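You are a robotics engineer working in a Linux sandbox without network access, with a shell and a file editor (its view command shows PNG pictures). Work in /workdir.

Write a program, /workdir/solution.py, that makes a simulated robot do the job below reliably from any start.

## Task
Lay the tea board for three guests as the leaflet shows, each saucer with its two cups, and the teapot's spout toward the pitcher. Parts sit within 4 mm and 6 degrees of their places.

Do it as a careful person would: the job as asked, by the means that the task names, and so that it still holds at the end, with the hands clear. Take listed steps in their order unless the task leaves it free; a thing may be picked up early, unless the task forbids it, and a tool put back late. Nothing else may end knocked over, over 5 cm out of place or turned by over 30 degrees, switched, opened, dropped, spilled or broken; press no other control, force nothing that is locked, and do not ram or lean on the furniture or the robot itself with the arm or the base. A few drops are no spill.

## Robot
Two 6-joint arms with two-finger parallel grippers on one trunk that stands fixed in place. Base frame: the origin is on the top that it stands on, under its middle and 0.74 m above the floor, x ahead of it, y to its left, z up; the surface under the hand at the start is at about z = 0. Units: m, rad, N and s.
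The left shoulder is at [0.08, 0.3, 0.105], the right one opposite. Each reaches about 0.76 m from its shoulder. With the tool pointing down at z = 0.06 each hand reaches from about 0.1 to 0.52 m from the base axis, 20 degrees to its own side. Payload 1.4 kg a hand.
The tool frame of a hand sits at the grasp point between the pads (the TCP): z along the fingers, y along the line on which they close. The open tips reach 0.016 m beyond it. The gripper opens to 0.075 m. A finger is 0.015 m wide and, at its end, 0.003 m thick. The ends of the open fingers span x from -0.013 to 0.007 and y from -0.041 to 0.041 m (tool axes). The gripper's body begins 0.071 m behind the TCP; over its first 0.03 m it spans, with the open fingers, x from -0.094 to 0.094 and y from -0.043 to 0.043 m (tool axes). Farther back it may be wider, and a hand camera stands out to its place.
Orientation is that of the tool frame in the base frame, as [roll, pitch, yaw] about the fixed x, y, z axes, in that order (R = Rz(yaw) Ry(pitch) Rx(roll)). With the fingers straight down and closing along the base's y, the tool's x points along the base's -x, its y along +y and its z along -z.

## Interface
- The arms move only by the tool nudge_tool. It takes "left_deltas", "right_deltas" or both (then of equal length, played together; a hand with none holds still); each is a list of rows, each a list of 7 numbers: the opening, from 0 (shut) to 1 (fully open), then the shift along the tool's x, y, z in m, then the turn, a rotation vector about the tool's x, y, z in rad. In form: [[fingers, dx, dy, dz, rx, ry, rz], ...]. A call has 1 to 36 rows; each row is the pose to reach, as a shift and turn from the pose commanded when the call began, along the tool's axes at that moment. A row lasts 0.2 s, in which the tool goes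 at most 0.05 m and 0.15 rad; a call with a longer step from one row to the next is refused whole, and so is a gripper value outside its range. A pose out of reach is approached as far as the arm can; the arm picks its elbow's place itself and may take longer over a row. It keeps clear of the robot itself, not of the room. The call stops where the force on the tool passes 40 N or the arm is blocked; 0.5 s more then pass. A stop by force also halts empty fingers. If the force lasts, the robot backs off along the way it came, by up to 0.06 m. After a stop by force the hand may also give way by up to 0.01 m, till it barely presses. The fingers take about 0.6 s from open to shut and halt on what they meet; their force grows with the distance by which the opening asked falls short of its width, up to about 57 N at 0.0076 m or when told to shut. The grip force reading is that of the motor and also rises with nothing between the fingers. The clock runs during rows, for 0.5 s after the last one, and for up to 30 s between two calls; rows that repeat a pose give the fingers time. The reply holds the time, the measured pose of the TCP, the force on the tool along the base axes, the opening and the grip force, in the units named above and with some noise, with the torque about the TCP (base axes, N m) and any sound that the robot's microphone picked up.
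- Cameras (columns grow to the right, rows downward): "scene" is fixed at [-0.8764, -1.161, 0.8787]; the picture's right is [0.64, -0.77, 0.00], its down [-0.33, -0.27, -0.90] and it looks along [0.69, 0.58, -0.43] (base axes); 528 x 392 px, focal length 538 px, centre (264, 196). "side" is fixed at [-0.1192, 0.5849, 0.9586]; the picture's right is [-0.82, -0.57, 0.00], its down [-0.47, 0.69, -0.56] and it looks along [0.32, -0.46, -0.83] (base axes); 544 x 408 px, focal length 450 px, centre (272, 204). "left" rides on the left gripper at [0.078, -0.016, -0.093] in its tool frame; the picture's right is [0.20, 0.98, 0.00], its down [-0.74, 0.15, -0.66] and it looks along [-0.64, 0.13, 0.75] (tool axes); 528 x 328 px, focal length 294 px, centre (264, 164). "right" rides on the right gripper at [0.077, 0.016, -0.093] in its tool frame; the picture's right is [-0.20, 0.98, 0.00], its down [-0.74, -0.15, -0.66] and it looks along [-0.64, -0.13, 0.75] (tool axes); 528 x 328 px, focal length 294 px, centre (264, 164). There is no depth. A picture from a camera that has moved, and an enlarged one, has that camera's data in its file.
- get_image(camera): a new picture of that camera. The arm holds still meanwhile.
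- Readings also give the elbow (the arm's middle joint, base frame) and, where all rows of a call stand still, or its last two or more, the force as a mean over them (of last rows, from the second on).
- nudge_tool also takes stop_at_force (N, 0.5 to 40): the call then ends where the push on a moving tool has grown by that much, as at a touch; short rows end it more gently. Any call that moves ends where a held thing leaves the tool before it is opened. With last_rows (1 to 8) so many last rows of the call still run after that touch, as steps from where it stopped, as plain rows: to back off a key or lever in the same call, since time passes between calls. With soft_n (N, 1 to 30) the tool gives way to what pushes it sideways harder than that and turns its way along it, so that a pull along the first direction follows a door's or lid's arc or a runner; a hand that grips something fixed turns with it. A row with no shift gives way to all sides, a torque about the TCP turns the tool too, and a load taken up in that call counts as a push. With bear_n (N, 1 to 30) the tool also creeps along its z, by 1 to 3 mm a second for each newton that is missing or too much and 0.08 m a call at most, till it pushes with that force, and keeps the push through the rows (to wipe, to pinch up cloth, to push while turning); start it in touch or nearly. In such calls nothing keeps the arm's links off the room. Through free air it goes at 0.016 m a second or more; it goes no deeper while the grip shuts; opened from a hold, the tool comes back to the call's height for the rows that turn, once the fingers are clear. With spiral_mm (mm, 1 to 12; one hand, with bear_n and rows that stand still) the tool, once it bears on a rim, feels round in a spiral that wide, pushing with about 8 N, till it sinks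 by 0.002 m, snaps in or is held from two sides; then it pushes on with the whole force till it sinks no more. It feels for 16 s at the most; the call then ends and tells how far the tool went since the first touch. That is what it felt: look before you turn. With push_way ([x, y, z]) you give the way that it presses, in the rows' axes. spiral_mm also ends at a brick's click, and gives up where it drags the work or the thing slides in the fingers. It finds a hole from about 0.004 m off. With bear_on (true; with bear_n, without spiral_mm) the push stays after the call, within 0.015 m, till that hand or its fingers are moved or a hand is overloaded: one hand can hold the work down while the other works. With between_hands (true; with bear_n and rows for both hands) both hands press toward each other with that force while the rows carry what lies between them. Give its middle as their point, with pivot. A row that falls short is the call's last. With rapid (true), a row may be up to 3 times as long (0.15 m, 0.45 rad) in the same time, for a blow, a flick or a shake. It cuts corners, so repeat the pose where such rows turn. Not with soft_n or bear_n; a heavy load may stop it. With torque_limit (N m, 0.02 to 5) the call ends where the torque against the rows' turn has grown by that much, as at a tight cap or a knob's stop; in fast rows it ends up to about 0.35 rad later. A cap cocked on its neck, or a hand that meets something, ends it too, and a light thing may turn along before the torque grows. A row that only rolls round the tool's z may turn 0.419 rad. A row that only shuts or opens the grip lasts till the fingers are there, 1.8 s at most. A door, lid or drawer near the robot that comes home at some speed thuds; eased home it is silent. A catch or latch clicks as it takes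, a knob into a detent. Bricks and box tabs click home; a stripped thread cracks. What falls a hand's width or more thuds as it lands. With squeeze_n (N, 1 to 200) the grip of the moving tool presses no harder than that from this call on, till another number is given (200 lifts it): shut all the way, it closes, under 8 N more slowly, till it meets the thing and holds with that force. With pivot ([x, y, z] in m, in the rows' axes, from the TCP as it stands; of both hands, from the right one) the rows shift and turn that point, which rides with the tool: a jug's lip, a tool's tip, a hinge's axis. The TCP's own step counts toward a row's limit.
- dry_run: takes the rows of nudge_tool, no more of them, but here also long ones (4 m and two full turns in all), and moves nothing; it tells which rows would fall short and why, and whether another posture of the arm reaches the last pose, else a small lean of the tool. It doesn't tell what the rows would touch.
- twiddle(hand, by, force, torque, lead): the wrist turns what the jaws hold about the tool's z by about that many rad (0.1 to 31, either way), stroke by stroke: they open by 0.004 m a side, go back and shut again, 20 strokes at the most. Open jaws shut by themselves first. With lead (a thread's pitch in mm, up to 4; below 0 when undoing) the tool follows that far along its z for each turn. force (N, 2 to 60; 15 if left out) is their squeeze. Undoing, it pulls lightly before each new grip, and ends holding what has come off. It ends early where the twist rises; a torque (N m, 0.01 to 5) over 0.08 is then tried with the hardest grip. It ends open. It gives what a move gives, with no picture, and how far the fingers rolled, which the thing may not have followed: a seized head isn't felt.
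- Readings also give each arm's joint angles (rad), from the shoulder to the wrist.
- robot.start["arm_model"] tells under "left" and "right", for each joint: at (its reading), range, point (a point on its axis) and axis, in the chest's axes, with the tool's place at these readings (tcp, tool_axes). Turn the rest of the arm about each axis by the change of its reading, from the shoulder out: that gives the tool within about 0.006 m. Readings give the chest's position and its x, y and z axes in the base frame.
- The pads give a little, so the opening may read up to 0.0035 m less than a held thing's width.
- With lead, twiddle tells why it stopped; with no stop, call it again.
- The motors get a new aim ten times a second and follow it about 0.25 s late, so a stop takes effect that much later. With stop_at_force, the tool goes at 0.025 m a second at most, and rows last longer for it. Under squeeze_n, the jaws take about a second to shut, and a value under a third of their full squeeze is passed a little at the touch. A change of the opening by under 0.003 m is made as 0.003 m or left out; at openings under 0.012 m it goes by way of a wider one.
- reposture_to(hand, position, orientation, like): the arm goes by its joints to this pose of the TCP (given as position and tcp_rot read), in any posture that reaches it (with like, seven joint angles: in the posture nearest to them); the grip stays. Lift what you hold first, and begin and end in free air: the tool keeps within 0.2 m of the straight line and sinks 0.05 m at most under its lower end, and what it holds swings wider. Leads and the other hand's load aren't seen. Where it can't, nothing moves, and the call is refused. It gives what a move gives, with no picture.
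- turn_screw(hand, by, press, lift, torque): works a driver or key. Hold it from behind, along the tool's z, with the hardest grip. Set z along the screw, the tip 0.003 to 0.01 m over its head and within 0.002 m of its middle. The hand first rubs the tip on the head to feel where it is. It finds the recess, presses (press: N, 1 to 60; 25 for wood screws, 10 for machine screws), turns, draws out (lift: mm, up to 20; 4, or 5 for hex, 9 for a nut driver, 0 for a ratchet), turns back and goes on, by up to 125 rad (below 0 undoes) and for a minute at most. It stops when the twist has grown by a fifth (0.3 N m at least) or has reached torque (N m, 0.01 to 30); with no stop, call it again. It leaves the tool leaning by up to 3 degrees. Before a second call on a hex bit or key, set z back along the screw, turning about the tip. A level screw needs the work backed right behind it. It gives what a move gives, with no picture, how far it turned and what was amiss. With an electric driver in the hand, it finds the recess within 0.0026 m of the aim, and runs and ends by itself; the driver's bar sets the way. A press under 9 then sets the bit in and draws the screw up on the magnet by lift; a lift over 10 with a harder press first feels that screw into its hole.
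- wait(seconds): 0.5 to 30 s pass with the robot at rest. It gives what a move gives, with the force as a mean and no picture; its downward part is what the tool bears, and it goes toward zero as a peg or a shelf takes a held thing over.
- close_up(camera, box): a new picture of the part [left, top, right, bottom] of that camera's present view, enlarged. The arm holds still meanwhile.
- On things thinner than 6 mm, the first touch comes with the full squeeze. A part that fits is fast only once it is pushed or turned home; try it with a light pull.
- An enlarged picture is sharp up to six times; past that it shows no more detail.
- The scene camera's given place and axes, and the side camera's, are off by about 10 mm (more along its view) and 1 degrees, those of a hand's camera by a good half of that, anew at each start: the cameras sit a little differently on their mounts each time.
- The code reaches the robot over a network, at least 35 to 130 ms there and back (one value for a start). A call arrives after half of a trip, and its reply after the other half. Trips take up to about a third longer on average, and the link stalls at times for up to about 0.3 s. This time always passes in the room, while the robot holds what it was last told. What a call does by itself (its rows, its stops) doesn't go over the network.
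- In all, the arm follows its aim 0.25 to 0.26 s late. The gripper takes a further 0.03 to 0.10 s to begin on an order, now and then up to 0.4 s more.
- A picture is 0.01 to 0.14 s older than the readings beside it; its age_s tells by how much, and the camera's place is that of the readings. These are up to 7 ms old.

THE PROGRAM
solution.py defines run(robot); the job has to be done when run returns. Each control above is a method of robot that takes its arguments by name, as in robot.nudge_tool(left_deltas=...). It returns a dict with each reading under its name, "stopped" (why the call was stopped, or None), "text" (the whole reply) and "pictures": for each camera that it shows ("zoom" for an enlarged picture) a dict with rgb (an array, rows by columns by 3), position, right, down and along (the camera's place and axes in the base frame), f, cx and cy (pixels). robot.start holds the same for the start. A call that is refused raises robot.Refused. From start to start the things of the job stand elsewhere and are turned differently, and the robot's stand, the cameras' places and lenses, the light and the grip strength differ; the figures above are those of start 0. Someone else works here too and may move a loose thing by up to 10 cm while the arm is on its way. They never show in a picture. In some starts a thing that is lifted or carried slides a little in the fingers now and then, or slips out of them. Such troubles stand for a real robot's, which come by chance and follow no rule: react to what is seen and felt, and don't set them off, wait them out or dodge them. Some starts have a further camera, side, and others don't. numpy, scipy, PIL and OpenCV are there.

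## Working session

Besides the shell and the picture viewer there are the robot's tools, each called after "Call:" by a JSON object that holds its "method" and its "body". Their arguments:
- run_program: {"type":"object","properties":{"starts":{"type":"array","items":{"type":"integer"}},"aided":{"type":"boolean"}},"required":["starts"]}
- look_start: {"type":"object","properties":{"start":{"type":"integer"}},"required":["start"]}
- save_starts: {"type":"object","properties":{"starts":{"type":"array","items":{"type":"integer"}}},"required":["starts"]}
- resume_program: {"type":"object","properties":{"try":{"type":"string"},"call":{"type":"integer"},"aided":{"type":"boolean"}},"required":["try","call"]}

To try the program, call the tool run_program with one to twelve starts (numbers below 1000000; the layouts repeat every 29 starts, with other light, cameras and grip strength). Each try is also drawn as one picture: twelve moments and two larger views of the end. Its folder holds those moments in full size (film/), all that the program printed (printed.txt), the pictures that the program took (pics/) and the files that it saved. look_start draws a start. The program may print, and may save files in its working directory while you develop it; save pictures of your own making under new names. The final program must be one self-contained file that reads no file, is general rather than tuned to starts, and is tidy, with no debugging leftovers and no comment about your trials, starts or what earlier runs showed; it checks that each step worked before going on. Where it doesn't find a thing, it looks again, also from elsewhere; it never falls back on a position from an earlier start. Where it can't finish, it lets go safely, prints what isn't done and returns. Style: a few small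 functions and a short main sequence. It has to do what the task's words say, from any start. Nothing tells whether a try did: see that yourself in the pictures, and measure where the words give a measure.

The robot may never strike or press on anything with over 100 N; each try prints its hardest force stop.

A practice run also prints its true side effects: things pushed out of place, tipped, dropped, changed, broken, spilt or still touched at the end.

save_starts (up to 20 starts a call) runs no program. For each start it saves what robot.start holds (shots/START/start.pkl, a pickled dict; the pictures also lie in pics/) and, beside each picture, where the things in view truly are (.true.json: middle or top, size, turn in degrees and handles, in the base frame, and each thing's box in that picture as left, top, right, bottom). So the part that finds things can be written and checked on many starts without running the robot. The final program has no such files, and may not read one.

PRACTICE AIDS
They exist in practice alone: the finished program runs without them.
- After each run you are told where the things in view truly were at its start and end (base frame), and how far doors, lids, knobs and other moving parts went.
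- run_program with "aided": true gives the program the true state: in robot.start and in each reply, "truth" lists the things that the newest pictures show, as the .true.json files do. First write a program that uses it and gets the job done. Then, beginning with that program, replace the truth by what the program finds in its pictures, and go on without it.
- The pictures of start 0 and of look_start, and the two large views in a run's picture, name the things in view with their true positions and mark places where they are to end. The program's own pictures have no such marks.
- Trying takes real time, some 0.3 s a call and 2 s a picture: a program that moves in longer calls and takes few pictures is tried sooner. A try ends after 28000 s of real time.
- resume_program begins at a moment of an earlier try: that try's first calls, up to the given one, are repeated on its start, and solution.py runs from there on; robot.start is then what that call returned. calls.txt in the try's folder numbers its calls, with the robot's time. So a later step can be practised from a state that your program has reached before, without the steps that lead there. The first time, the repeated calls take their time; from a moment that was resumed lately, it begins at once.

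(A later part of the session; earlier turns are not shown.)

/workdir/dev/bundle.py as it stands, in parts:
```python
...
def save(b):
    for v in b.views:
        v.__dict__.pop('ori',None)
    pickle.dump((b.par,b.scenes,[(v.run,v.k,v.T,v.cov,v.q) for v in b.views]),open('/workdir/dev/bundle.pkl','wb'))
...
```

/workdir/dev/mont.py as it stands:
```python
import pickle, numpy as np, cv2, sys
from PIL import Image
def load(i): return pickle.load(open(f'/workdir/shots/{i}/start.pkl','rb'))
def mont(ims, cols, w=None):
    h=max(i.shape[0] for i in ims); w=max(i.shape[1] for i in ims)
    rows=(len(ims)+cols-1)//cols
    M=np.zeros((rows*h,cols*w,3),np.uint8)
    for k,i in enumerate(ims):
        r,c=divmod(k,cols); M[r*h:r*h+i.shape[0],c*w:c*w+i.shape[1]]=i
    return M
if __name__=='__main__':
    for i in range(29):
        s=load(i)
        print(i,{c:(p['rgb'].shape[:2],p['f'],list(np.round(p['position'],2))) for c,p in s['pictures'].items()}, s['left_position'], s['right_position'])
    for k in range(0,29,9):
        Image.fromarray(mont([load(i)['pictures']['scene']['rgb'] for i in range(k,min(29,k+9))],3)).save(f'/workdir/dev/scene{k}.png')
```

Call:
{"method": "run_program", "body": {"starts": [6,8,14,15,16,17,18,19,20,21,22,23], "aided": true}}

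```text
start 6: the program ran to its end; ended at 65 s after 48 calls; force stops 0; side effects: none; picture: runs/013_start6/film.png
truly, at the start (base frame, m): drip pan middle [0.19, -0.422, 0.015], turned 178.0 degrees; bamboo grate middle [0.374, -0.419, 0.009], turned -93.0 degrees; clay teapot middle [0.475, -0.405, 0.031], turned -81.0 degrees; teapot infuser middle [0.469, -0.552, 0.024], turned -176.0 degrees; clay lid middle [0.145, -0.152, 0.016], turned 101.0 degrees; sharing pitcher middle [0.746, -0.388, 0.033], turned 48.0 degrees; copper strainer middle [0.584, -0.391, 0.01], turned 134.0 degrees; tool block middle [0.253, -0.33, 0.025], turned 1.0 degrees; bamboo scoop middle [0.518, 0.0, 0.006], turned -12.0 degrees; pot brush middle [0.527, -0.193, 0.006], turned 166.0 degrees; green oblong saucer middle [0.411, 0.401, 0.008], turned 69.0 degrees; green tasting cup middle [0.367, 0.25, 0.015], turned -108.0 degrees; green aroma cup middle [0.245, 0.219, 0.025], turned 101.0 degrees; white oblong saucer middle [0.454, 0.163, 0.008], turned -79.0 degrees; white tasting cup middle [0.145, 0.232, 0.015], turned 58.0 degrees; white aroma cup middle [0.614, 0.257, 0.025], turned -116.0 degrees
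truly, at the end (base frame, m): drip pan middle [0.19, -0.422, 0.015], turned 178.0 degrees; bamboo grate middle [0.374, -0.419, 0.009], turned -93.0 degrees; clay teapot middle [0.475, -0.405, 0.031], turned -81.0 degrees; teapot infuser middle [0.469, -0.552, 0.024], turned -176.0 degrees; clay lid middle [0.145, -0.152, 0.016], turned 101.0 degrees; sharing pitcher middle [0.746, -0.388, 0.033], turned 48.0 degrees; copper strainer middle [0.584, -0.391, 0.01], turned 134.0 degrees; tool block middle [0.253, -0.33, 0.025], turned 1.0 degrees; bamboo scoop middle [0.518, 0.0, 0.006], turned -12.0 degrees; pot brush middle [0.527, -0.193, 0.006], turned 166.0 degrees; green oblong saucer middle [0.411, 0.401, 0.008], turned 69.0 degrees; green tasting cup middle [0.367, 0.25, 0.015], turned -108.0 degrees; green aroma cup middle [0.245, 0.219, 0.025], turned 101.0 degrees; white oblong saucer middle [0.454, 0.163, 0.008], turned -79.0 degrees; white tasting cup middle [0.145, 0.232, 0.015], turned 58.0 degrees; white aroma cup middle [0.614, 0.257, 0.025], turned -116.0 degrees

start 8: the program ran to its end; ended at 68 s after 48 calls; force stops 0; side effects: none; picture: runs/013_start8/film.png
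truly, at the start (base frame, m): drip pan middle [0.15, -0.054, 0.015], turned -119.0 degrees; bamboo grate middle [0.306, -0.413, 0.009], turned -95.0 degrees; clay teapot middle [0.456, -0.404, 0.031], turned -82.0 degrees; teapot infuser middle [0.466, -0.577, 0.024], turned -38.0 degrees; clay lid middle [0.28, -0.543, 0.016], turned -175.0 degrees; sharing pitcher middle [0.574, -0.46, 0.033], turned -176.0 degrees; copper strainer middle [0.556, -0.367, 0.01], turned 77.0 degrees; tool block middle [0.144, -0.47, 0.025], turned -168.0 degrees; bamboo scoop middle [0.478, 0.035, 0.006], turned -18.0 degrees; pot brush middle [0.48, -0.195, 0.006], turned -164.0 degrees; green oblong saucer middle [0.358, 0.208, 0.008], turned 148.0 degrees; green tasting cup middle [0.603, 0.167, 0.015], turned -22.0 degrees; green aroma cup middle [0.566, 0.314, 0.025], turned 89.0 degrees; white oblong saucer middle [0.046, 0.133, 0.008], turned -112.0 degrees; white tasting cup middle [0.343, 0.352, 0.015], turned 36.0 degrees; white aroma cup middle [0.203, 0.21, 0.025], turned -48.0 degrees
truly, at the end (base frame, m): drip pan middle [0.15, -0.054, 0.015], turned -119.0 degrees; bamboo grate middle [0.306, -0.413, 0.009], turned -95.0 degrees; clay teapot middle [0.456, -0.404, 0.031], turned -82.0 degrees; teapot infuser middle [0.466, -0.577, 0.024], turned -38.0 degrees; clay lid middle [0.28, -0.543, 0.016], turned -175.0 degrees; sharing pitcher middle [0.574, -0.46, 0.033], turned -176.0 degrees; copper strainer middle [0.556, -0.367, 0.01], turned 77.0 degrees; tool block middle [0.144, -0.47, 0.025], turned -168.0 degrees; bamboo scoop middle [0.478, 0.035, 0.006], turned -18.0 degrees; pot brush middle [0.48, -0.195, 0.006], turned -164.0 degrees; green oblong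 saucer middle [0.358, 0.208, 0.008], turned 148.0 degrees; green tasting cup middle [0.603, 0.167, 0.015], turned -22.0 degrees; green aroma cup middle [0.566, 0.314, 0.025], turned 89.0 degrees; white oblong saucer middle [0.046, 0.133, 0.008], turned -112.0 degrees; white tasting cup middle [0.343, 0.352, 0.015], turned 36.0 degrees; white aroma cup middle [0.203, 0.21, 0.025], turned -48.0 degrees

start 14: the program ran to its end; ended at 66 s after 48 calls; force stops 0; side effects: none; picture: runs/013_start14/film.png
truly, at the start (base frame, m): drip pan middle [0.163, -0.431, 0.015], turned -108.0 degrees; bamboo grate middle [0.154, -0.167, 0.009], turned -13.0 degrees; clay teapot middle [0.388, -0.379, 0.031], turned -116.0 degrees; teapot infuser middle [0.446, -0.516, 0.024], turned -103.0 degrees; clay lid middle [0.364, -0.51, 0.016], turned -88.0 degrees; sharing pitcher middle [0.546, -0.594, 0.033], turned -51.0 degrees; copper strainer middle [0.569, -0.419, 0.01], turned -154.0 degrees; tool block middle [0.363, -0.569, 0.025], turned 92.0 degrees; bamboo scoop middle [0.545, -0.023, 0.006], turned 6.0 degrees; pot brush middle [0.523, -0.177, 0.006], turned -177.0 degrees; green oblong saucer middle [0.349, 0.157, 0.008], turned -41.0 degrees; green tasting cup middle [0.469, 0.243, 0.015], turned 111.0 degrees; green aroma cup middle [0.343, 0.331, 0.025], turned 141.0 degrees; white oblong saucer middle [0.117, -0.026, 0.008], turned -35.0 degrees; white tasting cup middle [0.492, 0.341, 0.015], turned -95.0 degrees; white aroma cup middle [0.51, 0.126, 0.025], turned -115.0 degrees
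truly, at the end (base frame, m): drip pan middle [0.163, -0.431, 0.015], turned -108.0 degrees; bamboo grate middle [0.154, -0.167, 0.009], turned -13.0 degrees; clay teapot middle [0.388, -0.379, 0.031], turned -116.0 degrees; teapot infuser middle [0.446, -0.516, 0.024], turned -103.0 degrees; clay lid middle [0.364, -0.51, 0.016], turned -88.0 degrees; sharing pitcher middle [0.546, -0.594, 0.033], turned -51.0 degrees; copper strainer middle [0.569, -0.419, 0.01], turned -154.0 degrees; tool block middle [0.363, -0.569, 0.025], turned 92.0 degrees; bamboo scoop middle [0.545, -0.023, 0.006], turned 6.0 degrees; pot brush middle [0.523, -0.177, 0.006], turned -177.0 degrees; green oblong saucer middle [0.349, 0.157, 0.008], turned -41.0 degrees; green tasting cup middle [0.469, 0.243, 0.015], turned 111.0 degrees; green aroma cup middle [0.343, 0.331, 0.025], turned 141.0 degrees; white oblong saucer middle [0.117, -0.026, 0.008], turned -35.0 degrees; white tasting cup middle [0.492, 0.341, 0.015], turned -95.0 degrees; white aroma cup middle [0.51, 0.126, 0.025], turned -115.0 degrees

start 15: the program ran to its end; ended at 68 s after 48 calls; force stops 0; side effects: none; picture: runs/013_start15/film.png
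truly, at the start (base frame, m): drip pan middle [0.194, 0.061, 0.015], turned -114.0 degrees; bamboo grate middle [0.207, -0.181, 0.009], turned 168.0 degrees; clay teapot middle [0.417, -0.186, 0.031], turned -94.0 degrees; teapot infuser middle [0.393, -0.322, 0.024], turned 172.0 degrees; clay lid middle [0.175, -0.072, 0.016], turned 34.0 degrees; sharing pitcher middle [0.545, -0.097, 0.033], turned -97.0 degrees; copper strainer middle [0.572, -0.232, 0.01], turned -105.0 degrees; tool block middle [0.566, -0.336, 0.025], turned -2.0 degrees; bamboo scoop middle [0.537, 0.203, 0.006], turned -16.0 degrees; pot brush middle [0.523, 0.019, 0.006], turned 177.0 degrees; green oblong saucer middle [0.159, 0.408, 0.008], turned -179.0 degrees; green tasting cup middle [0.641, 0.343, 0.015], turned 81.0 degrees; green aroma cup middle [0.615, 0.446, 0.025], turned -96.0 degrees; white oblong saucer middle [0.393, 0.498, 0.008], turned 52.0 degrees; white tasting cup middle [0.35, 0.348, 0.015], turned 156.0 degrees; white aroma cup middle [0.517, 0.521, 0.025], turned 22.0 degrees
truly, at the end (base frame, m): drip pan middle [0.194, 0.061, 0.015], turned -114.0 degrees; bamboo grate middle [0.207, -0.181, 0.009], turned 168.0 degrees; clay teapot middle [0.417, -0.186, 0.031], turned -94.0 degrees; teapot infuser middle [0.393, -0.322, 0.024], turned 172.0 degrees; clay lid middle [0.175, -0.072, 0.016], turned 34.0 degrees; sharing pitcher middle [0.545, -0.097, 0.033], turned -97.0 degrees; copper strainer middle [0.572, -0.232, 0.01], turned -105.0 degrees; tool block middle [0.566, -0.336, 0.025], turned -2.0 degrees; bamboo scoop middle [0.537, 0.203, 0.006], turned -16.0 degrees; pot brush middle [0.523, 0.019, 0.006], turned 177.0 degrees; green oblong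 saucer middle [0.159, 0.408, 0.008], turned -179.0 degrees; green tasting cup middle [0.641, 0.343, 0.015], turned 81.0 degrees; green aroma cup middle [0.615, 0.446, 0.025], turned -96.0 degrees; white oblong saucer middle [0.393, 0.498, 0.008], turned 52.0 degrees; white tasting cup middle [0.35, 0.348, 0.015], turned 156.0 degrees; white aroma cup middle [0.517, 0.521, 0.025], turned 22.0 degrees

start 16: the program ran to its end; ended at 66 s after 48 calls; force stops 0; side effects: none; picture: runs/013_start16/film.png
truly, at the start (base frame, m): drip pan middle [0.121, -0.029, 0.015], turned 106.0 degrees; bamboo grate middle [0.317, -0.493, 0.009], turned -16.0 degrees; clay teapot middle [0.344, -0.268, 0.031], turned -143.0 degrees; teapot infuser middle [0.583, -0.384, 0.024], turned 44.0 degrees; clay lid middle [0.3, -0.389, 0.016], turned -4.0 degrees; sharing pitcher middle [0.583, -0.294, 0.033], turned 175.0 degrees; copper strainer middle [0.488, -0.36, 0.01], turned -43.0 degrees; tool block middle [0.161, -0.363, 0.025], turned 103.0 degrees; bamboo scoop middle [0.559, 0.06, 0.006], turned 6.0 degrees; pot brush middle [0.548, -0.115, 0.006], turned -160.0 degrees; green oblong saucer middle [0.425, 0.378, 0.008], turned -25.0 degrees; green tasting cup middle [0.607, 0.234, 0.015], turned 171.0 degrees; green aroma cup middle [0.529, 0.281, 0.025], turned -75.0 degrees; white oblong saucer middle [0.206, 0.476, 0.008], turned -170.0 degrees; white tasting cup middle [0.455, 0.269, 0.015], turned 153.0 degrees; white aroma cup middle [0.302, 0.235, 0.025], turned 5.0 degrees
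truly, at the end (base frame, m): drip pan middle [0.121, -0.029, 0.015], turned 106.0 degrees; bamboo grate middle [0.317, -0.493, 0.009], turned -16.0 degrees; clay teapot middle [0.344, -0.268, 0.031], turned -143.0 degrees; teapot infuser middle [0.583, -0.384, 0.024], turned 44.0 degrees; clay lid middle [0.3, -0.389, 0.016], turned -4.0 degrees; sharing pitcher middle [0.583, -0.294, 0.033], turned 175.0 degrees; copper strainer middle [0.488, -0.36, 0.01], turned -43.0 degrees; tool block middle [0.161, -0.363, 0.025], turned 103.0 degrees; bamboo scoop middle [0.559, 0.06, 0.006], turned 6.0 degrees; pot brush middle [0.548, -0.115, 0.006], turned -160.0 degrees; green oblong saucer middle [0.425, 0.378, 0.008], turned -25.0 degrees; green tasting cup middle [0.607, 0.234, 0.015], turned 171.0 degrees; green aroma cup middle [0.529, 0.281, 0.025], turned -75.0 degrees; white oblong saucer middle [0.206, 0.476, 0.008], turned -170.0 degrees; white tasting cup middle [0.455, 0.269, 0.015], turned 153.0 degrees; white aroma cup middle [0.302, 0.235, 0.025], turned 5.0 degrees

start 17: the program ran to its end; ended at 68 s after 48 calls; force stops 0; side effects: none; picture: runs/013_start17/film.png
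truly, at the start (base frame, m): drip pan middle [0.124, -0.471, 0.015], turned -157.0 degrees; bamboo grate middle [0.286, -0.561, 0.009], turned -86.0 degrees; clay teapot middle [0.441, -0.533, 0.031], turned -100.0 degrees; teapot infuser middle [0.315, -0.703, 0.024], turned -1.0 degrees; clay lid middle [0.293, -0.784, 0.016], turned 171.0 degrees; sharing pitcher middle [0.616, -0.52, 0.033], turned -135.0 degrees; copper strainer middle [0.506, -0.672, 0.01], turned 114.0 degrees; tool block middle [0.198, -0.635, 0.025], turned 43.0 degrees; bamboo scoop middle [0.487, -0.146, 0.006], turned 14.0 degrees; pot brush middle [0.483, -0.344, 0.006], turned 166.0 degrees; green oblong saucer middle [0.281, 0.097, 0.008], turned 24.0 degrees; green tasting cup middle [0.519, 0.064, 0.015], turned -64.0 degrees; green aroma cup middle [0.164, -0.084, 0.025], turned -107.0 degrees; white oblong saucer middle [0.381, 0.015, 0.008], turned -89.0 degrees; white tasting cup middle [0.422, 0.162, 0.015], turned -93.0 degrees; white aroma cup middle [0.52, 0.199, 0.025], turned -145.0 degrees
truly, at the end (base frame, m): drip pan middle [0.124, -0.471, 0.015], turned -157.0 degrees; bamboo grate middle [0.286, -0.561, 0.009], turned -86.0 degrees; clay teapot middle [0.441, -0.533, 0.031], turned -100.0 degrees; teapot infuser middle [0.315, -0.703, 0.024], turned -1.0 degrees; clay lid middle [0.293, -0.784, 0.016], turned 171.0 degrees; sharing pitcher middle [0.616, -0.52, 0.033], turned -135.0 degrees; copper strainer middle [0.506, -0.672, 0.01], turned 114.0 degrees; tool block middle [0.198, -0.635, 0.025], turned 43.0 degrees; bamboo scoop middle [0.487, -0.146, 0.006], turned 14.0 degrees; pot brush middle [0.483, -0.344, 0.006], turned 166.0 degrees; green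 oblong saucer middle [0.281, 0.097, 0.008], turned 24.0 degrees; green tasting cup middle [0.519, 0.064, 0.015], turned -64.0 degrees; green aroma cup middle [0.164, -0.084, 0.025], turned -107.0 degrees; white oblong saucer middle [0.381, 0.015, 0.008], turned -89.0 degrees; white tasting cup middle [0.422, 0.162, 0.015], turned -93.0 degrees; white aroma cup middle [0.52, 0.199, 0.025], turned -145.0 degrees

start 18: the program ran to its end; ended at 70 s after 48 calls; force stops 0; side effects: none; picture: runs/013_start18/film.png
truly, at the start (base frame, m): drip pan middle [0.009, -0.154, 0.015], turned -146.0 degrees; bamboo grate middle [0.233, -0.242, 0.009], turned 18.0 degrees; clay teapot middle [0.45, -0.239, 0.031], turned -83.0 degrees; teapot infuser middle [0.325, -0.455, 0.024], turned -97.0 degrees; clay lid middle [0.229, -0.406, 0.016], turned 88.0 degrees; sharing pitcher middle [0.613, -0.245, 0.033], turned 100.0 degrees; copper strainer middle [0.591, -0.395, 0.01], turned -123.0 degrees; tool block middle [0.402, -0.374, 0.025], turned -129.0 degrees; bamboo scoop middle [0.472, 0.115, 0.006], turned -4.0 degrees; pot brush middle [0.482, -0.081, 0.006], turned 176.0 degrees; green oblong saucer middle [0.148, 0.046, 0.008], turned -81.0 degrees; green tasting cup middle [0.537, 0.338, 0.015], turned 164.0 degrees; green aroma cup middle [0.409, 0.467, 0.025], turned 80.0 degrees; white oblong saucer middle [0.429, 0.327, 0.008], turned -129.0 degrees; white tasting cup middle [0.162, 0.509, 0.015], turned 28.0 degrees; white aroma cup middle [0.506, 0.457, 0.025], turned 179.0 degrees
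truly, at the end (base frame, m): drip pan middle [0.009, -0.154, 0.015], turned -146.0 degrees; bamboo grate middle [0.233, -0.242, 0.009], turned 18.0 degrees; clay teapot middle [0.45, -0.239, 0.031], turned -83.0 degrees; teapot infuser middle [0.325, -0.455, 0.024], turned -97.0 degrees; clay lid middle [0.229, -0.406, 0.016], turned 88.0 degrees; sharing pitcher middle [0.613, -0.245, 0.033], turned 100.0 degrees; copper strainer middle [0.591, -0.395, 0.01], turned -123.0 degrees; tool block middle [0.402, -0.374, 0.025], turned -129.0 degrees; bamboo scoop middle [0.472, 0.115, 0.006], turned -4.0 degrees; pot brush middle [0.482, -0.081, 0.006], turned 176.0 degrees; green oblong saucer middle [0.148, 0.046, 0.008], turned -81.0 degrees; green tasting cup middle [0.537, 0.338, 0.015], turned 164.0 degrees; green aroma cup middle [0.409, 0.467, 0.025], turned 80.0 degrees; white oblong saucer middle [0.429, 0.327, 0.008], turned -129.0 degrees; white tasting cup middle [0.162, 0.509, 0.015], turned 28.0 degrees; white aroma cup middle [0.506, 0.457, 0.025], turned 179.0 degrees

start 19: the program ran to its end; ended at 67 s after 48 calls; force stops 0; side effects: none; picture: runs/013_start19/film.png
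truly, at the start (base frame, m): drip pan middle [0.276, -0.174, 0.015], turned -98.0 degrees; bamboo grate middle [0.361, -0.177, 0.009], turned -89.0 degrees; clay teapot middle [0.457, -0.212, 0.031], turned 92.0 degrees; teapot infuser middle [0.086, -0.145, 0.024], turned 111.0 degrees; clay lid middle [0.269, -0.419, 0.016], turned 158.0 degrees; sharing pitcher middle [0.59, -0.248, 0.033], turned -148.0 degrees; copper strainer middle [0.349, -0.322, 0.01], turned 133.0 degrees; tool block middle [0.169, 0.036, 0.025], turned 3.0 degrees; bamboo scoop middle [0.527, 0.128, 0.006], turned -12.0 degrees; pot brush middle [0.524, -0.058, 0.006], turned 176.0 degrees; green oblong saucer middle [0.24, 0.341, 0.008], turned 166.0 degrees; green tasting cup middle [0.602, 0.389, 0.015], turned -156.0 degrees; green aroma cup middle [0.168, 0.181, 0.025], turned 84.0 degrees; white oblong saucer middle [0.438, 0.365, 0.008], turned -152.0 degrees; white tasting cup middle [0.214, 0.433, 0.015], turned -154.0 degrees; white aroma cup middle [0.362, 0.491, 0.025], turned 29.0 degrees
truly, at the end (base frame, m): drip pan middle [0.276, -0.174, 0.015], turned -98.0 degrees; bamboo grate middle [0.361, -0.177, 0.009], turned -89.0 degrees; clay teapot middle [0.457, -0.212, 0.031], turned 92.0 degrees; teapot infuser middle [0.086, -0.145, 0.024], turned 111.0 degrees; clay lid middle [0.269, -0.419, 0.016], turned 158.0 degrees; sharing pitcher middle [0.59, -0.248, 0.033], turned -148.0 degrees; copper strainer middle [0.349, -0.322, 0.01], turned 133.0 degrees; tool block middle [0.169, 0.036, 0.025], turned 3.0 degrees; bamboo scoop middle [0.527, 0.128, 0.006], turned -12.0 degrees; pot brush middle [0.524, -0.058, 0.006], turned 176.0 degrees; green oblong saucer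 middle [0.24, 0.341, 0.008], turned 166.0 degrees; green tasting cup middle [0.602, 0.389, 0.015], turned -156.0 degrees; green aroma cup middle [0.168, 0.181, 0.025], turned 84.0 degrees; white oblong saucer middle [0.438, 0.365, 0.008], turned -152.0 degrees; white tasting cup middle [0.214, 0.433, 0.015], turned -154.0 degrees; white aroma cup middle [0.362, 0.491, 0.025], turned 29.0 degrees

start 20: the program ran to its end; ended at 69 s after 48 calls; force stops 0; side effects: none; picture: runs/013_start20/film.png
truly, at the start (base frame, m): drip pan middle [0.158, -0.048, 0.015], turned 148.0 degrees; bamboo grate middle [0.321, -0.215, 0.009], turned -96.0 degrees; clay teapot middle [0.453, -0.17, 0.031], turned -85.0 degrees; teapot infuser middle [0.546, -0.39, 0.024], turned -138.0 degrees; clay lid middle [0.241, -0.403, 0.016], turned 173.0 degrees; sharing pitcher middle [0.453, -0.326, 0.033], turned -56.0 degrees; copper strainer middle [0.584, -0.23, 0.01], turned 50.0 degrees; tool block middle [0.126, -0.189, 0.025], turned 75.0 degrees; bamboo scoop middle [0.516, 0.19, 0.006], turned -8.0 degrees; pot brush middle [0.513, 0.031, 0.006], turned -169.0 degrees; green oblong saucer middle [0.346, 0.388, 0.008], turned 74.0 degrees; green tasting cup middle [0.57, 0.315, 0.015], turned -135.0 degrees; green aroma cup middle [0.16, 0.403, 0.025], turned -53.0 degrees; white oblong saucer middle [0.099, 0.162, 0.008], turned 21.0 degrees; white tasting cup middle [0.461, 0.52, 0.015], turned -69.0 degrees; white aroma cup middle [0.329, 0.534, 0.025], turned 73.0 degrees
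truly, at the end (base frame, m): drip pan middle [0.158, -0.048, 0.015], turned 148.0 degrees; bamboo grate middle [0.321, -0.215, 0.009], turned -96.0 degrees; clay teapot middle [0.453, -0.17, 0.031], turned -85.0 degrees; teapot infuser middle [0.546, -0.39, 0.024], turned -138.0 degrees; clay lid middle [0.241, -0.403, 0.016], turned 173.0 degrees; sharing pitcher middle [0.453, -0.326, 0.033], turned -56.0 degrees; copper strainer middle [0.584, -0.23, 0.01], turned 50.0 degrees; tool block middle [0.126, -0.189, 0.025], turned 75.0 degrees; bamboo scoop middle [0.516, 0.19, 0.006], turned -8.0 degrees; pot brush middle [0.513, 0.031, 0.006], turned -169.0 degrees; green oblong saucer middle [0.346, 0.388, 0.008], turned 74.0 degrees; green tasting cup middle [0.57, 0.315, 0.015], turned -135.0 degrees; green aroma cup middle [0.16, 0.403, 0.025], turned -53.0 degrees; white oblong saucer middle [0.099, 0.162, 0.008], turned 21.0 degrees; white tasting cup middle [0.461, 0.52, 0.015], turned -69.0 degrees; white aroma cup middle [0.329, 0.534, 0.025], turned 73.0 degrees

start 21: the program ran to its end; ended at 65 s after 48 calls; force stops 0; side effects: none; picture: runs/013_start21/film.png
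truly, at the start (base frame, m): drip pan middle [0.098, -0.091, 0.015], turned 170.0 degrees; bamboo grate middle [0.138, 0.145, 0.009], turned 115.0 degrees; clay teapot middle [0.495, -0.088, 0.031], turned -79.0 degrees; teapot infuser middle [0.39, -0.261, 0.024], turned 179.0 degrees; clay lid middle [0.259, -0.068, 0.016], turned 142.0 degrees; sharing pitcher middle [0.559, -0.261, 0.033], turned 147.0 degrees; copper strainer middle [0.374, -0.092, 0.01], turned 87.0 degrees; tool block middle [0.241, -0.215, 0.025], turned 60.0 degrees; bamboo scoop middle [0.536, 0.274, 0.006], turned 5.0 degrees; pot brush middle [0.513, 0.098, 0.006], turned 175.0 degrees; green oblong saucer middle [0.513, 0.487, 0.008], turned -103.0 degrees; green tasting cup middle [0.424, 0.602, 0.015], turned -164.0 degrees; green aroma cup middle [0.24, 0.549, 0.025], turned 159.0 degrees; white oblong saucer middle [0.606, 0.534, 0.008], turned 82.0 degrees; white tasting cup middle [0.172, 0.543, 0.015], turned -74.0 degrees; white aroma cup middle [0.318, 0.586, 0.025], turned 59.0 degrees
truly, at the end (base frame, m): drip pan middle [0.098, -0.091, 0.015], turned 170.0 degrees; bamboo grate middle [0.138, 0.145, 0.009], turned 115.0 degrees; clay teapot middle [0.495, -0.088, 0.031], turned -79.0 degrees; teapot infuser middle [0.39, -0.261, 0.024], turned 179.0 degrees; clay lid middle [0.259, -0.068, 0.016], turned 142.0 degrees; sharing pitcher middle [0.559, -0.261, 0.033], turned 147.0 degrees; copper strainer middle [0.374, -0.092, 0.01], turned 87.0 degrees; tool block middle [0.241, -0.215, 0.025], turned 60.0 degrees; bamboo scoop middle [0.536, 0.274, 0.006], turned 5.0 degrees; pot brush middle [0.513, 0.098, 0.006], turned 175.0 degrees; green oblong saucer middle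 [0.513, 0.487, 0.008], turned -103.0 degrees; green tasting cup middle [0.424, 0.602, 0.015], turned -164.0 degrees; green aroma cup middle [0.24, 0.549, 0.025], turned 159.0 degrees; white oblong saucer middle [0.606, 0.534, 0.008], turned 82.0 degrees; white tasting cup middle [0.172, 0.543, 0.015], turned -74.0 degrees; white aroma cup middle [0.318, 0.586, 0.025], turned 59.0 degrees

start 22: the program ran to its end; ended at 64 s after 48 calls; force stops 0; side effects: none; picture: runs/013_start22/film.png
truly, at the start (base frame, m): drip pan middle [0.146, -0.495, 0.015], turned 142.0 degrees; bamboo grate middle [0.308, -0.459, 0.009], turned 41.0 degrees; clay teapot middle [0.472, -0.531, 0.031], turned -101.0 degrees; teapot infuser middle [0.233, -0.608, 0.024], turned -73.0 degrees; clay lid middle [0.322, -0.588, 0.016], turned -132.0 degrees; sharing pitcher middle [0.572, -0.452, 0.033], turned -97.0 degrees; copper strainer middle [0.666, -0.537, 0.01], turned 4.0 degrees; tool block middle [0.512, -0.651, 0.025], turned -119.0 degrees; bamboo scoop middle [0.51, -0.13, 0.006], turned 5.0 degrees; pot brush middle [0.524, -0.294, 0.006], turned 176.0 degrees; green oblong saucer middle [0.161, 0.039, 0.008], turned -143.0 degrees; green tasting cup middle [0.361, 0.233, 0.015], turned 13.0 degrees; green aroma cup middle [0.454, 0.137, 0.025], turned -118.0 degrees; white oblong saucer middle [0.403, 0.048, 0.008], turned -40.0 degrees; white tasting cup middle [0.26, 0.22, 0.015], turned 69.0 degrees; white aroma cup middle [0.57, 0.114, 0.025], turned -18.0 degrees
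truly, at the end (base frame, m): drip pan middle [0.146, -0.495, 0.015], turned 142.0 degrees; bamboo grate middle [0.308, -0.459, 0.009], turned 41.0 degrees; clay teapot middle [0.472, -0.531, 0.031], turned -101.0 degrees; teapot infuser middle [0.233, -0.608, 0.024], turned -73.0 degrees; clay lid middle [0.322, -0.588, 0.016], turned -132.0 degrees; sharing pitcher middle [0.572, -0.452, 0.033], turned -97.0 degrees; copper strainer middle [0.666, -0.537, 0.01], turned 4.0 degrees; tool block middle [0.512, -0.651, 0.025], turned -119.0 degrees; bamboo scoop middle [0.51, -0.13, 0.006], turned 5.0 degrees; pot brush middle [0.524, -0.294, 0.006], turned 176.0 degrees; green oblong saucer middle [0.161, 0.039, 0.008], turned -143.0 degrees; green tasting cup middle [0.361, 0.233, 0.015], turned 13.0 degrees; green aroma cup middle [0.454, 0.137, 0.025], turned -118.0 degrees; white oblong saucer middle [0.403, 0.048, 0.008], turned -40.0 degrees; white tasting cup middle [0.26, 0.22, 0.015], turned 69.0 degrees; white aroma cup middle [0.57, 0.114, 0.025], turned -18.0 degrees

start 23: the program ran to its end; ended at 70 s after 48 calls; force stops 0; side effects: none; picture: runs/013_start23/film.png
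truly, at the start (base frame, m): drip pan middle [0.424, -0.322, 0.015], turned 12.0 degrees; bamboo grate middle [0.289, -0.084, 0.009], turned -81.0 degrees; clay teapot middle [0.458, -0.086, 0.031], turned -83.0 degrees; teapot infuser middle [0.239, -0.249, 0.024], turned -124.0 degrees; clay lid middle [0.343, -0.229, 0.016], turned -20.0 degrees; sharing pitcher middle [0.545, -0.015, 0.033], turned -90.0 degrees; copper strainer middle [0.642, -0.147, 0.01], turned 171.0 degrees; tool block middle [0.15, -0.1, 0.025], turned 3.0 degrees; bamboo scoop middle [0.541, 0.279, 0.006], turned -9.0 degrees; pot brush middle [0.568, 0.106, 0.006], turned -179.0 degrees; green oblong saucer middle [0.27, 0.477, 0.008], turned 72.0 degrees; green tasting cup middle [0.315, 0.701, 0.015], turned 101.0 degrees; green aroma cup middle [0.579, 0.398, 0.025], turned 94.0 degrees; white oblong saucer middle [0.404, 0.455, 0.008], turned -87.0 degrees; white tasting cup middle [0.647, 0.59, 0.015], turned 20.0 degrees; white aroma cup middle [0.437, 0.608, 0.025], turned -164.0 degrees
truly, at the end (base frame, m): drip pan middle [0.424, -0.322, 0.015], turned 12.0 degrees; bamboo grate middle [0.289, -0.084, 0.009], turned -81.0 degrees; clay teapot middle [0.458, -0.086, 0.031], turned -83.0 degrees; teapot infuser middle [0.239, -0.249, 0.024], turned -124.0 degrees; clay lid middle [0.343, -0.229, 0.016], turned -20.0 degrees; sharing pitcher middle [0.545, -0.015, 0.033], turned -90.0 degrees; copper strainer middle [0.642, -0.147, 0.01], turned 171.0 degrees; tool block middle [0.15, -0.1, 0.025], turned 3.0 degrees; bamboo scoop middle [0.541, 0.279, 0.006], turned -9.0 degrees; pot brush middle [0.568, 0.106, 0.006], turned -179.0 degrees; green oblong saucer middle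 [0.27, 0.477, 0.008], turned 72.0 degrees; green tasting cup middle [0.315, 0.701, 0.015], turned 101.0 degrees; green aroma cup middle [0.579, 0.398, 0.025], turned 94.0 degrees; white oblong saucer middle [0.404, 0.455, 0.008], turned -87.0 degrees; white tasting cup middle [0.647, 0.59, 0.015], turned 20.0 degrees; white aroma cup middle [0.437, 0.608, 0.025], turned -164.0 degrees
```

Call:
{"method": "run_program", "body": {"starts": [24,25,26,27,28], "aided": true}}

```text
start 24: the program ran to its end; ended at 68 s after 48 calls; force stops 0; side effects: none; picture: runs/014_start24/film.png
truly, at the start (base frame, m): drip pan middle [0.271, -0.249, 0.015], turned 83.0 degrees; bamboo grate middle [0.27, -0.087, 0.009], turned -90.0 degrees; clay teapot middle [0.414, -0.307, 0.031], turned 165.0 degrees; teapot infuser middle [0.442, -0.1, 0.024], turned -5.0 degrees; clay lid middle [0.359, -0.085, 0.016], turned -37.0 degrees; sharing pitcher middle [0.524, -0.012, 0.033], turned -92.0 degrees; copper strainer middle [0.61, -0.268, 0.01], turned 112.0 degrees; tool block middle [0.155, -0.021, 0.025], turned -73.0 degrees; bamboo scoop middle [0.562, 0.281, 0.006], turned 0.0 degrees; pot brush middle [0.534, 0.12, 0.006], turned -167.0 degrees; green oblong saucer middle [0.407, 0.471, 0.008], turned -160.0 degrees; green tasting cup middle [0.509, 0.479, 0.015], turned -86.0 degrees; green aroma cup middle [0.457, 0.555, 0.025], turned 109.0 degrees; white oblong saucer middle [0.115, 0.586, 0.008], turned 84.0 degrees; white tasting cup middle [0.132, 0.415, 0.015], turned 79.0 degrees; white aroma cup middle [0.447, 0.647, 0.025], turned 170.0 degrees
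truly, at the end (base frame, m): drip pan middle [0.271, -0.249, 0.015], turned 83.0 degrees; bamboo grate middle [0.27, -0.087, 0.009], turned -90.0 degrees; clay teapot middle [0.414, -0.307, 0.031], turned 165.0 degrees; teapot infuser middle [0.442, -0.1, 0.024], turned -5.0 degrees; clay lid middle [0.359, -0.085, 0.016], turned -37.0 degrees; sharing pitcher middle [0.524, -0.012, 0.033], turned -92.0 degrees; copper strainer middle [0.61, -0.268, 0.01], turned 112.0 degrees; tool block middle [0.155, -0.021, 0.025], turned -73.0 degrees; bamboo scoop middle [0.562, 0.281, 0.006], turned 0.0 degrees; pot brush middle [0.534, 0.12, 0.006], turned -167.0 degrees; green oblong saucer middle [0.407, 0.471, 0.008], turned -160.0 degrees; green tasting cup middle [0.509, 0.479, 0.015], turned -86.0 degrees; green aroma cup middle [0.457, 0.555, 0.025], turned 109.0 degrees; white oblong saucer middle [0.115, 0.586, 0.008], turned 84.0 degrees; white tasting cup middle [0.132, 0.415, 0.015], turned 79.0 degrees; white aroma cup middle [0.447, 0.647, 0.025], turned 170.0 degrees

start 25: the program ran to its end; ended at 65 s after 48 calls; force stops 0; side effects: none; picture: runs/014_start25/film.png
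truly, at the start (base frame, m): drip pan middle [0.229, -0.46, 0.015], turned -57.0 degrees; bamboo grate middle [0.336, -0.414, 0.009], turned -86.0 degrees; clay teapot middle [0.465, -0.417, 0.031], turned -80.0 degrees; teapot infuser middle [0.476, -0.538, 0.024], turned -171.0 degrees; clay lid middle [0.157, -0.583, 0.016], turned 89.0 degrees; sharing pitcher middle [0.585, -0.352, 0.033], turned 148.0 degrees; copper strainer middle [0.685, -0.417, 0.01], turned -65.0 degrees; tool block middle [0.14, -0.145, 0.025], turned 136.0 degrees; bamboo scoop middle [0.534, 0.005, 0.006], turned 17.0 degrees; pot brush middle [0.547, -0.213, 0.006], turned 165.0 degrees; green oblong saucer middle [0.084, 0.144, 0.008], turned 17.0 degrees; green tasting cup middle [0.603, 0.304, 0.015], turned 138.0 degrees; green aroma cup middle [0.428, 0.167, 0.025], turned -44.0 degrees; white oblong saucer middle [0.356, 0.238, 0.008], turned 172.0 degrees; white tasting cup middle [0.199, 0.052, 0.015], turned 127.0 degrees; white aroma cup middle [0.52, 0.112, 0.025], turned 132.0 degrees
truly, at the end (base frame, m): drip pan middle [0.229, -0.46, 0.015], turned -57.0 degrees; bamboo grate middle [0.336, -0.414, 0.009], turned -86.0 degrees; clay teapot middle [0.465, -0.417, 0.031], turned -80.0 degrees; teapot infuser middle [0.476, -0.538, 0.024], turned -171.0 degrees; clay lid middle [0.157, -0.583, 0.016], turned 89.0 degrees; sharing pitcher middle [0.585, -0.352, 0.033], turned 148.0 degrees; copper strainer middle [0.685, -0.417, 0.01], turned -65.0 degrees; tool block middle [0.14, -0.145, 0.025], turned 136.0 degrees; bamboo scoop middle [0.534, 0.005, 0.006], turned 17.0 degrees; pot brush middle [0.547, -0.213, 0.006], turned 165.0 degrees; green oblong saucer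 middle [0.084, 0.144, 0.008], turned 17.0 degrees; green tasting cup middle [0.603, 0.304, 0.015], turned 138.0 degrees; green aroma cup middle [0.428, 0.167, 0.025], turned -44.0 degrees; white oblong saucer middle [0.356, 0.238, 0.008], turned 172.0 degrees; white tasting cup middle [0.199, 0.052, 0.015], turned 127.0 degrees; white aroma cup middle [0.52, 0.112, 0.025], turned 132.0 degrees

start 26: the program ran to its end; ended at 67 s after 48 calls; force stops 0; side effects: none; picture: runs/014_start26/film.png
truly, at the start (base frame, m): drip pan middle [0.277, -0.184, 0.015], turned -92.0 degrees; bamboo grate middle [0.382, -0.17, 0.009], turned -100.0 degrees; clay teapot middle [0.482, -0.219, 0.031], turned -94.0 degrees; teapot infuser middle [0.217, -0.31, 0.024], turned -69.0 degrees; clay lid middle [0.337, -0.304, 0.016], turned -20.0 degrees; sharing pitcher middle [0.6, -0.187, 0.033], turned -138.0 degrees; copper strainer middle [0.506, -0.389, 0.01], turned 39.0 degrees; tool block middle [0.344, -0.446, 0.025], turned -45.0 degrees; bamboo scoop middle [0.529, 0.188, 0.006], turned 8.0 degrees; pot brush middle [0.547, 0.028, 0.006], turned -162.0 degrees; green oblong saucer middle [0.358, 0.523, 0.008], turned -37.0 degrees; green tasting cup middle [0.518, 0.405, 0.015], turned 74.0 degrees; green aroma cup middle [0.633, 0.358, 0.025], turned 37.0 degrees; white oblong saucer middle [0.233, 0.401, 0.008], turned 113.0 degrees; white tasting cup middle [0.472, 0.511, 0.015], turned 77.0 degrees; white aroma cup middle [0.52, 0.307, 0.025], turned 49.0 degrees
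truly, at the end (base frame, m): drip pan middle [0.277, -0.184, 0.015], turned -92.0 degrees; bamboo grate middle [0.382, -0.17, 0.009], turned -100.0 degrees; clay teapot middle [0.482, -0.219, 0.031], turned -94.0 degrees; teapot infuser middle [0.217, -0.31, 0.024], turned -69.0 degrees; clay lid middle [0.337, -0.304, 0.016], turned -20.0 degrees; sharing pitcher middle [0.6, -0.187, 0.033], turned -138.0 degrees; copper strainer middle [0.506, -0.389, 0.01], turned 39.0 degrees; tool block middle [0.344, -0.446, 0.025], turned -45.0 degrees; bamboo scoop middle [0.529, 0.188, 0.006], turned 8.0 degrees; pot brush middle [0.547, 0.028, 0.006], turned -162.0 degrees; green oblong saucer middle [0.358, 0.523, 0.008], turned -37.0 degrees; green tasting cup middle [0.518, 0.405, 0.015], turned 74.0 degrees; green aroma cup middle [0.633, 0.358, 0.025], turned 37.0 degrees; white oblong saucer middle [0.233, 0.401, 0.008], turned 113.0 degrees; white tasting cup middle [0.472, 0.511, 0.015], turned 77.0 degrees; white aroma cup middle [0.52, 0.307, 0.025], turned 49.0 degrees

start 27: the program ran to its end; ended at 70 s after 48 calls; force stops 0; side effects: none; picture: runs/014_start27/film.png
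truly, at the start (base frame, m): drip pan middle [0.127, -0.064, 0.015], turned 61.0 degrees; bamboo grate middle [0.324, -0.277, 0.009], turned -80.0 degrees; clay teapot middle [0.468, -0.291, 0.031], turned -83.0 degrees; teapot infuser middle [0.48, -0.471, 0.024], turned -16.0 degrees; clay lid middle [0.366, -0.458, 0.016], turned 141.0 degrees; sharing pitcher middle [0.608, -0.253, 0.033], turned -178.0 degrees; copper strainer middle [0.606, -0.352, 0.01], turned 0.0 degrees; tool block middle [0.236, -0.375, 0.025], turned 88.0 degrees; bamboo scoop middle [0.509, 0.129, 0.006], turned 4.0 degrees; pot brush middle [0.513, -0.117, 0.006], turned 179.0 degrees; green oblong saucer middle [0.436, 0.27, 0.008], turned 98.0 degrees; green tasting cup middle [0.528, 0.301, 0.015], turned 174.0 degrees; green aroma cup middle [0.421, 0.48, 0.025], turned -83.0 degrees; white oblong saucer middle [0.564, 0.426, 0.008], turned -85.0 degrees; white tasting cup middle [0.175, 0.162, 0.015], turned 39.0 degrees; white aroma cup middle [0.629, 0.304, 0.025], turned -58.0 degrees
truly, at the end (base frame, m): drip pan middle [0.127, -0.064, 0.015], turned 61.0 degrees; bamboo grate middle [0.324, -0.277, 0.009], turned -80.0 degrees; clay teapot middle [0.468, -0.291, 0.031], turned -83.0 degrees; teapot infuser middle [0.48, -0.471, 0.024], turned -16.0 degrees; clay lid middle [0.366, -0.458, 0.016], turned 141.0 degrees; sharing pitcher middle [0.608, -0.253, 0.033], turned -178.0 degrees; copper strainer middle [0.606, -0.352, 0.01], turned 0.0 degrees; tool block middle [0.236, -0.375, 0.025], turned 88.0 degrees; bamboo scoop middle [0.509, 0.129, 0.006], turned 4.0 degrees; pot brush middle [0.513, -0.117, 0.006], turned 179.0 degrees; green oblong saucer middle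 [0.436, 0.27, 0.008], turned 98.0 degrees; green tasting cup middle [0.528, 0.301, 0.015], turned 174.0 degrees; green aroma cup middle [0.421, 0.48, 0.025], turned -83.0 degrees; white oblong saucer middle [0.564, 0.426, 0.008], turned -85.0 degrees; white tasting cup middle [0.175, 0.162, 0.015], turned 39.0 degrees; white aroma cup middle [0.629, 0.304, 0.025], turned -58.0 degrees

start 28: the program ran to its end; ended at 68 s after 48 calls; force stops 0; side effects: none; picture: runs/014_start28/film.png
truly, at the start (base frame, m): drip pan middle [0.134, 0.019, 0.015], turned -173.0 degrees; bamboo grate middle [0.435, -0.403, 0.009], turned 71.0 degrees; clay teapot middle [0.229, -0.321, 0.031], turned -30.0 degrees; teapot infuser middle [0.19, -0.122, 0.024], turned -56.0 degrees; clay lid middle [0.579, -0.292, 0.016], turned -7.0 degrees; sharing pitcher middle [0.439, -0.195, 0.033], turned -117.0 degrees; copper strainer middle [0.612, -0.164, 0.01], turned 19.0 degrees; tool block middle [0.068, -0.09, 0.025], turned 113.0 degrees; bamboo scoop middle [0.514, 0.146, 0.006], turned -6.0 degrees; pot brush middle [0.513, -0.03, 0.006], turned 176.0 degrees; green oblong saucer middle [0.154, 0.416, 0.008], turned -98.0 degrees; green tasting cup middle [0.554, 0.345, 0.015], turned 78.0 degrees; green aroma cup middle [0.042, 0.462, 0.025], turned 99.0 degrees; white oblong saucer middle [0.447, 0.331, 0.008], turned -12.0 degrees; white tasting cup middle [0.313, 0.576, 0.015], turned 123.0 degrees; white aroma cup middle [0.348, 0.425, 0.025], turned 175.0 degrees
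truly, at the end (base frame, m): drip pan middle [0.134, 0.019, 0.015], turned -173.0 degrees; bamboo grate middle [0.435, -0.403, 0.009], turned 71.0 degrees; clay teapot middle [0.229, -0.321, 0.031], turned -30.0 degrees; teapot infuser middle [0.19, -0.122, 0.024], turned -56.0 degrees; clay lid middle [0.579, -0.292, 0.016], turned -7.0 degrees; sharing pitcher middle [0.439, -0.195, 0.033], turned -117.0 degrees; copper strainer middle [0.612, -0.164, 0.01], turned 19.0 degrees; tool block middle [0.068, -0.09, 0.025], turned 113.0 degrees; bamboo scoop middle [0.514, 0.146, 0.006], turned -6.0 degrees; pot brush middle [0.513, -0.03, 0.006], turned 176.0 degrees; green oblong saucer middle [0.154, 0.416, 0.008], turned -98.0 degrees; green tasting cup middle [0.554, 0.345, 0.015], turned 78.0 degrees; green aroma cup middle [0.042, 0.462, 0.025], turned 99.0 degrees; white oblong saucer middle [0.447, 0.331, 0.008], turned -12.0 degrees; white tasting cup middle [0.313, 0.576, 0.015], turned 123.0 degrees; white aroma cup middle [0.348, 0.425, 0.025], turned 175.0 degrees
```

```bash
cd /workdir/dev; cat ../runs/01[34]_start*/printed.txt | head; cat > data.py <<'E'
import glob,pickle
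def scan(i): return pickle.load(open(sorted(glob.glob(f'/workdir/runs/01[1-4]_start{i}/log.pkl'))[-1],'rb'))
E
python -c "
from mont import *; from data import *
ims=[]
for i in range(29):
    L,t=scan(i)
    if len(L)>21: ims.append(cv2.resize((255*(L[21][4]['rgb'][::-1,::-1]/255)**0.8).astype('u1'),None,fx=.62,fy=.62,interpolation=cv2.INTER_AREA))
Image.fromarray(mont(ims,6)).save('a.png'); print(len(ims))
"
```

```text
29
```

View /workdir/dev/a.png

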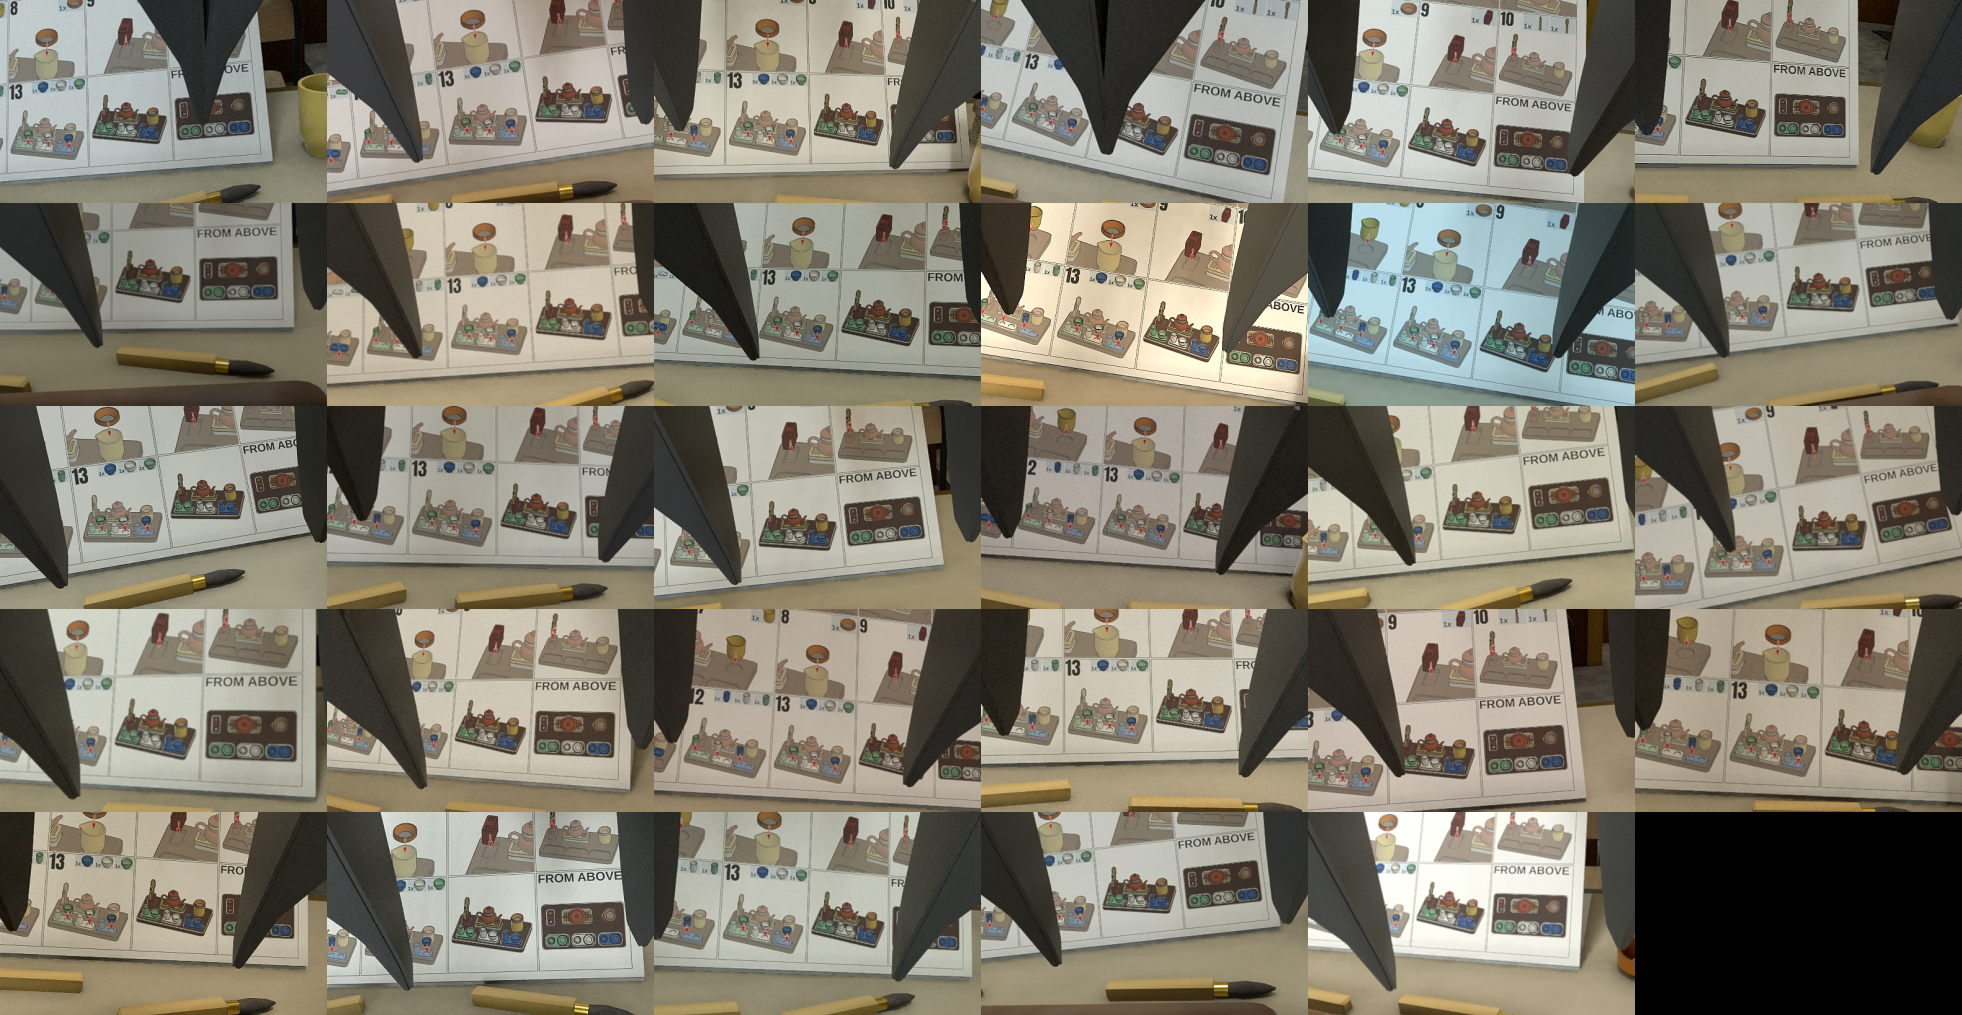

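```bash
cd /workdir/dev; python -c "
from mont import *; from data import *
ims=[]
for i in range(29):
    L,t=scan(i)
    ims.append(cv2.resize(L[6 if i%2 else 16][4]['rgb'],None,fx=.72,fy=.72,interpolation=cv2.INTER_AREA))
Image.fromarray(mont(ims,5)).save('a.png'); print(len(ims))
"
```

```text
29
```

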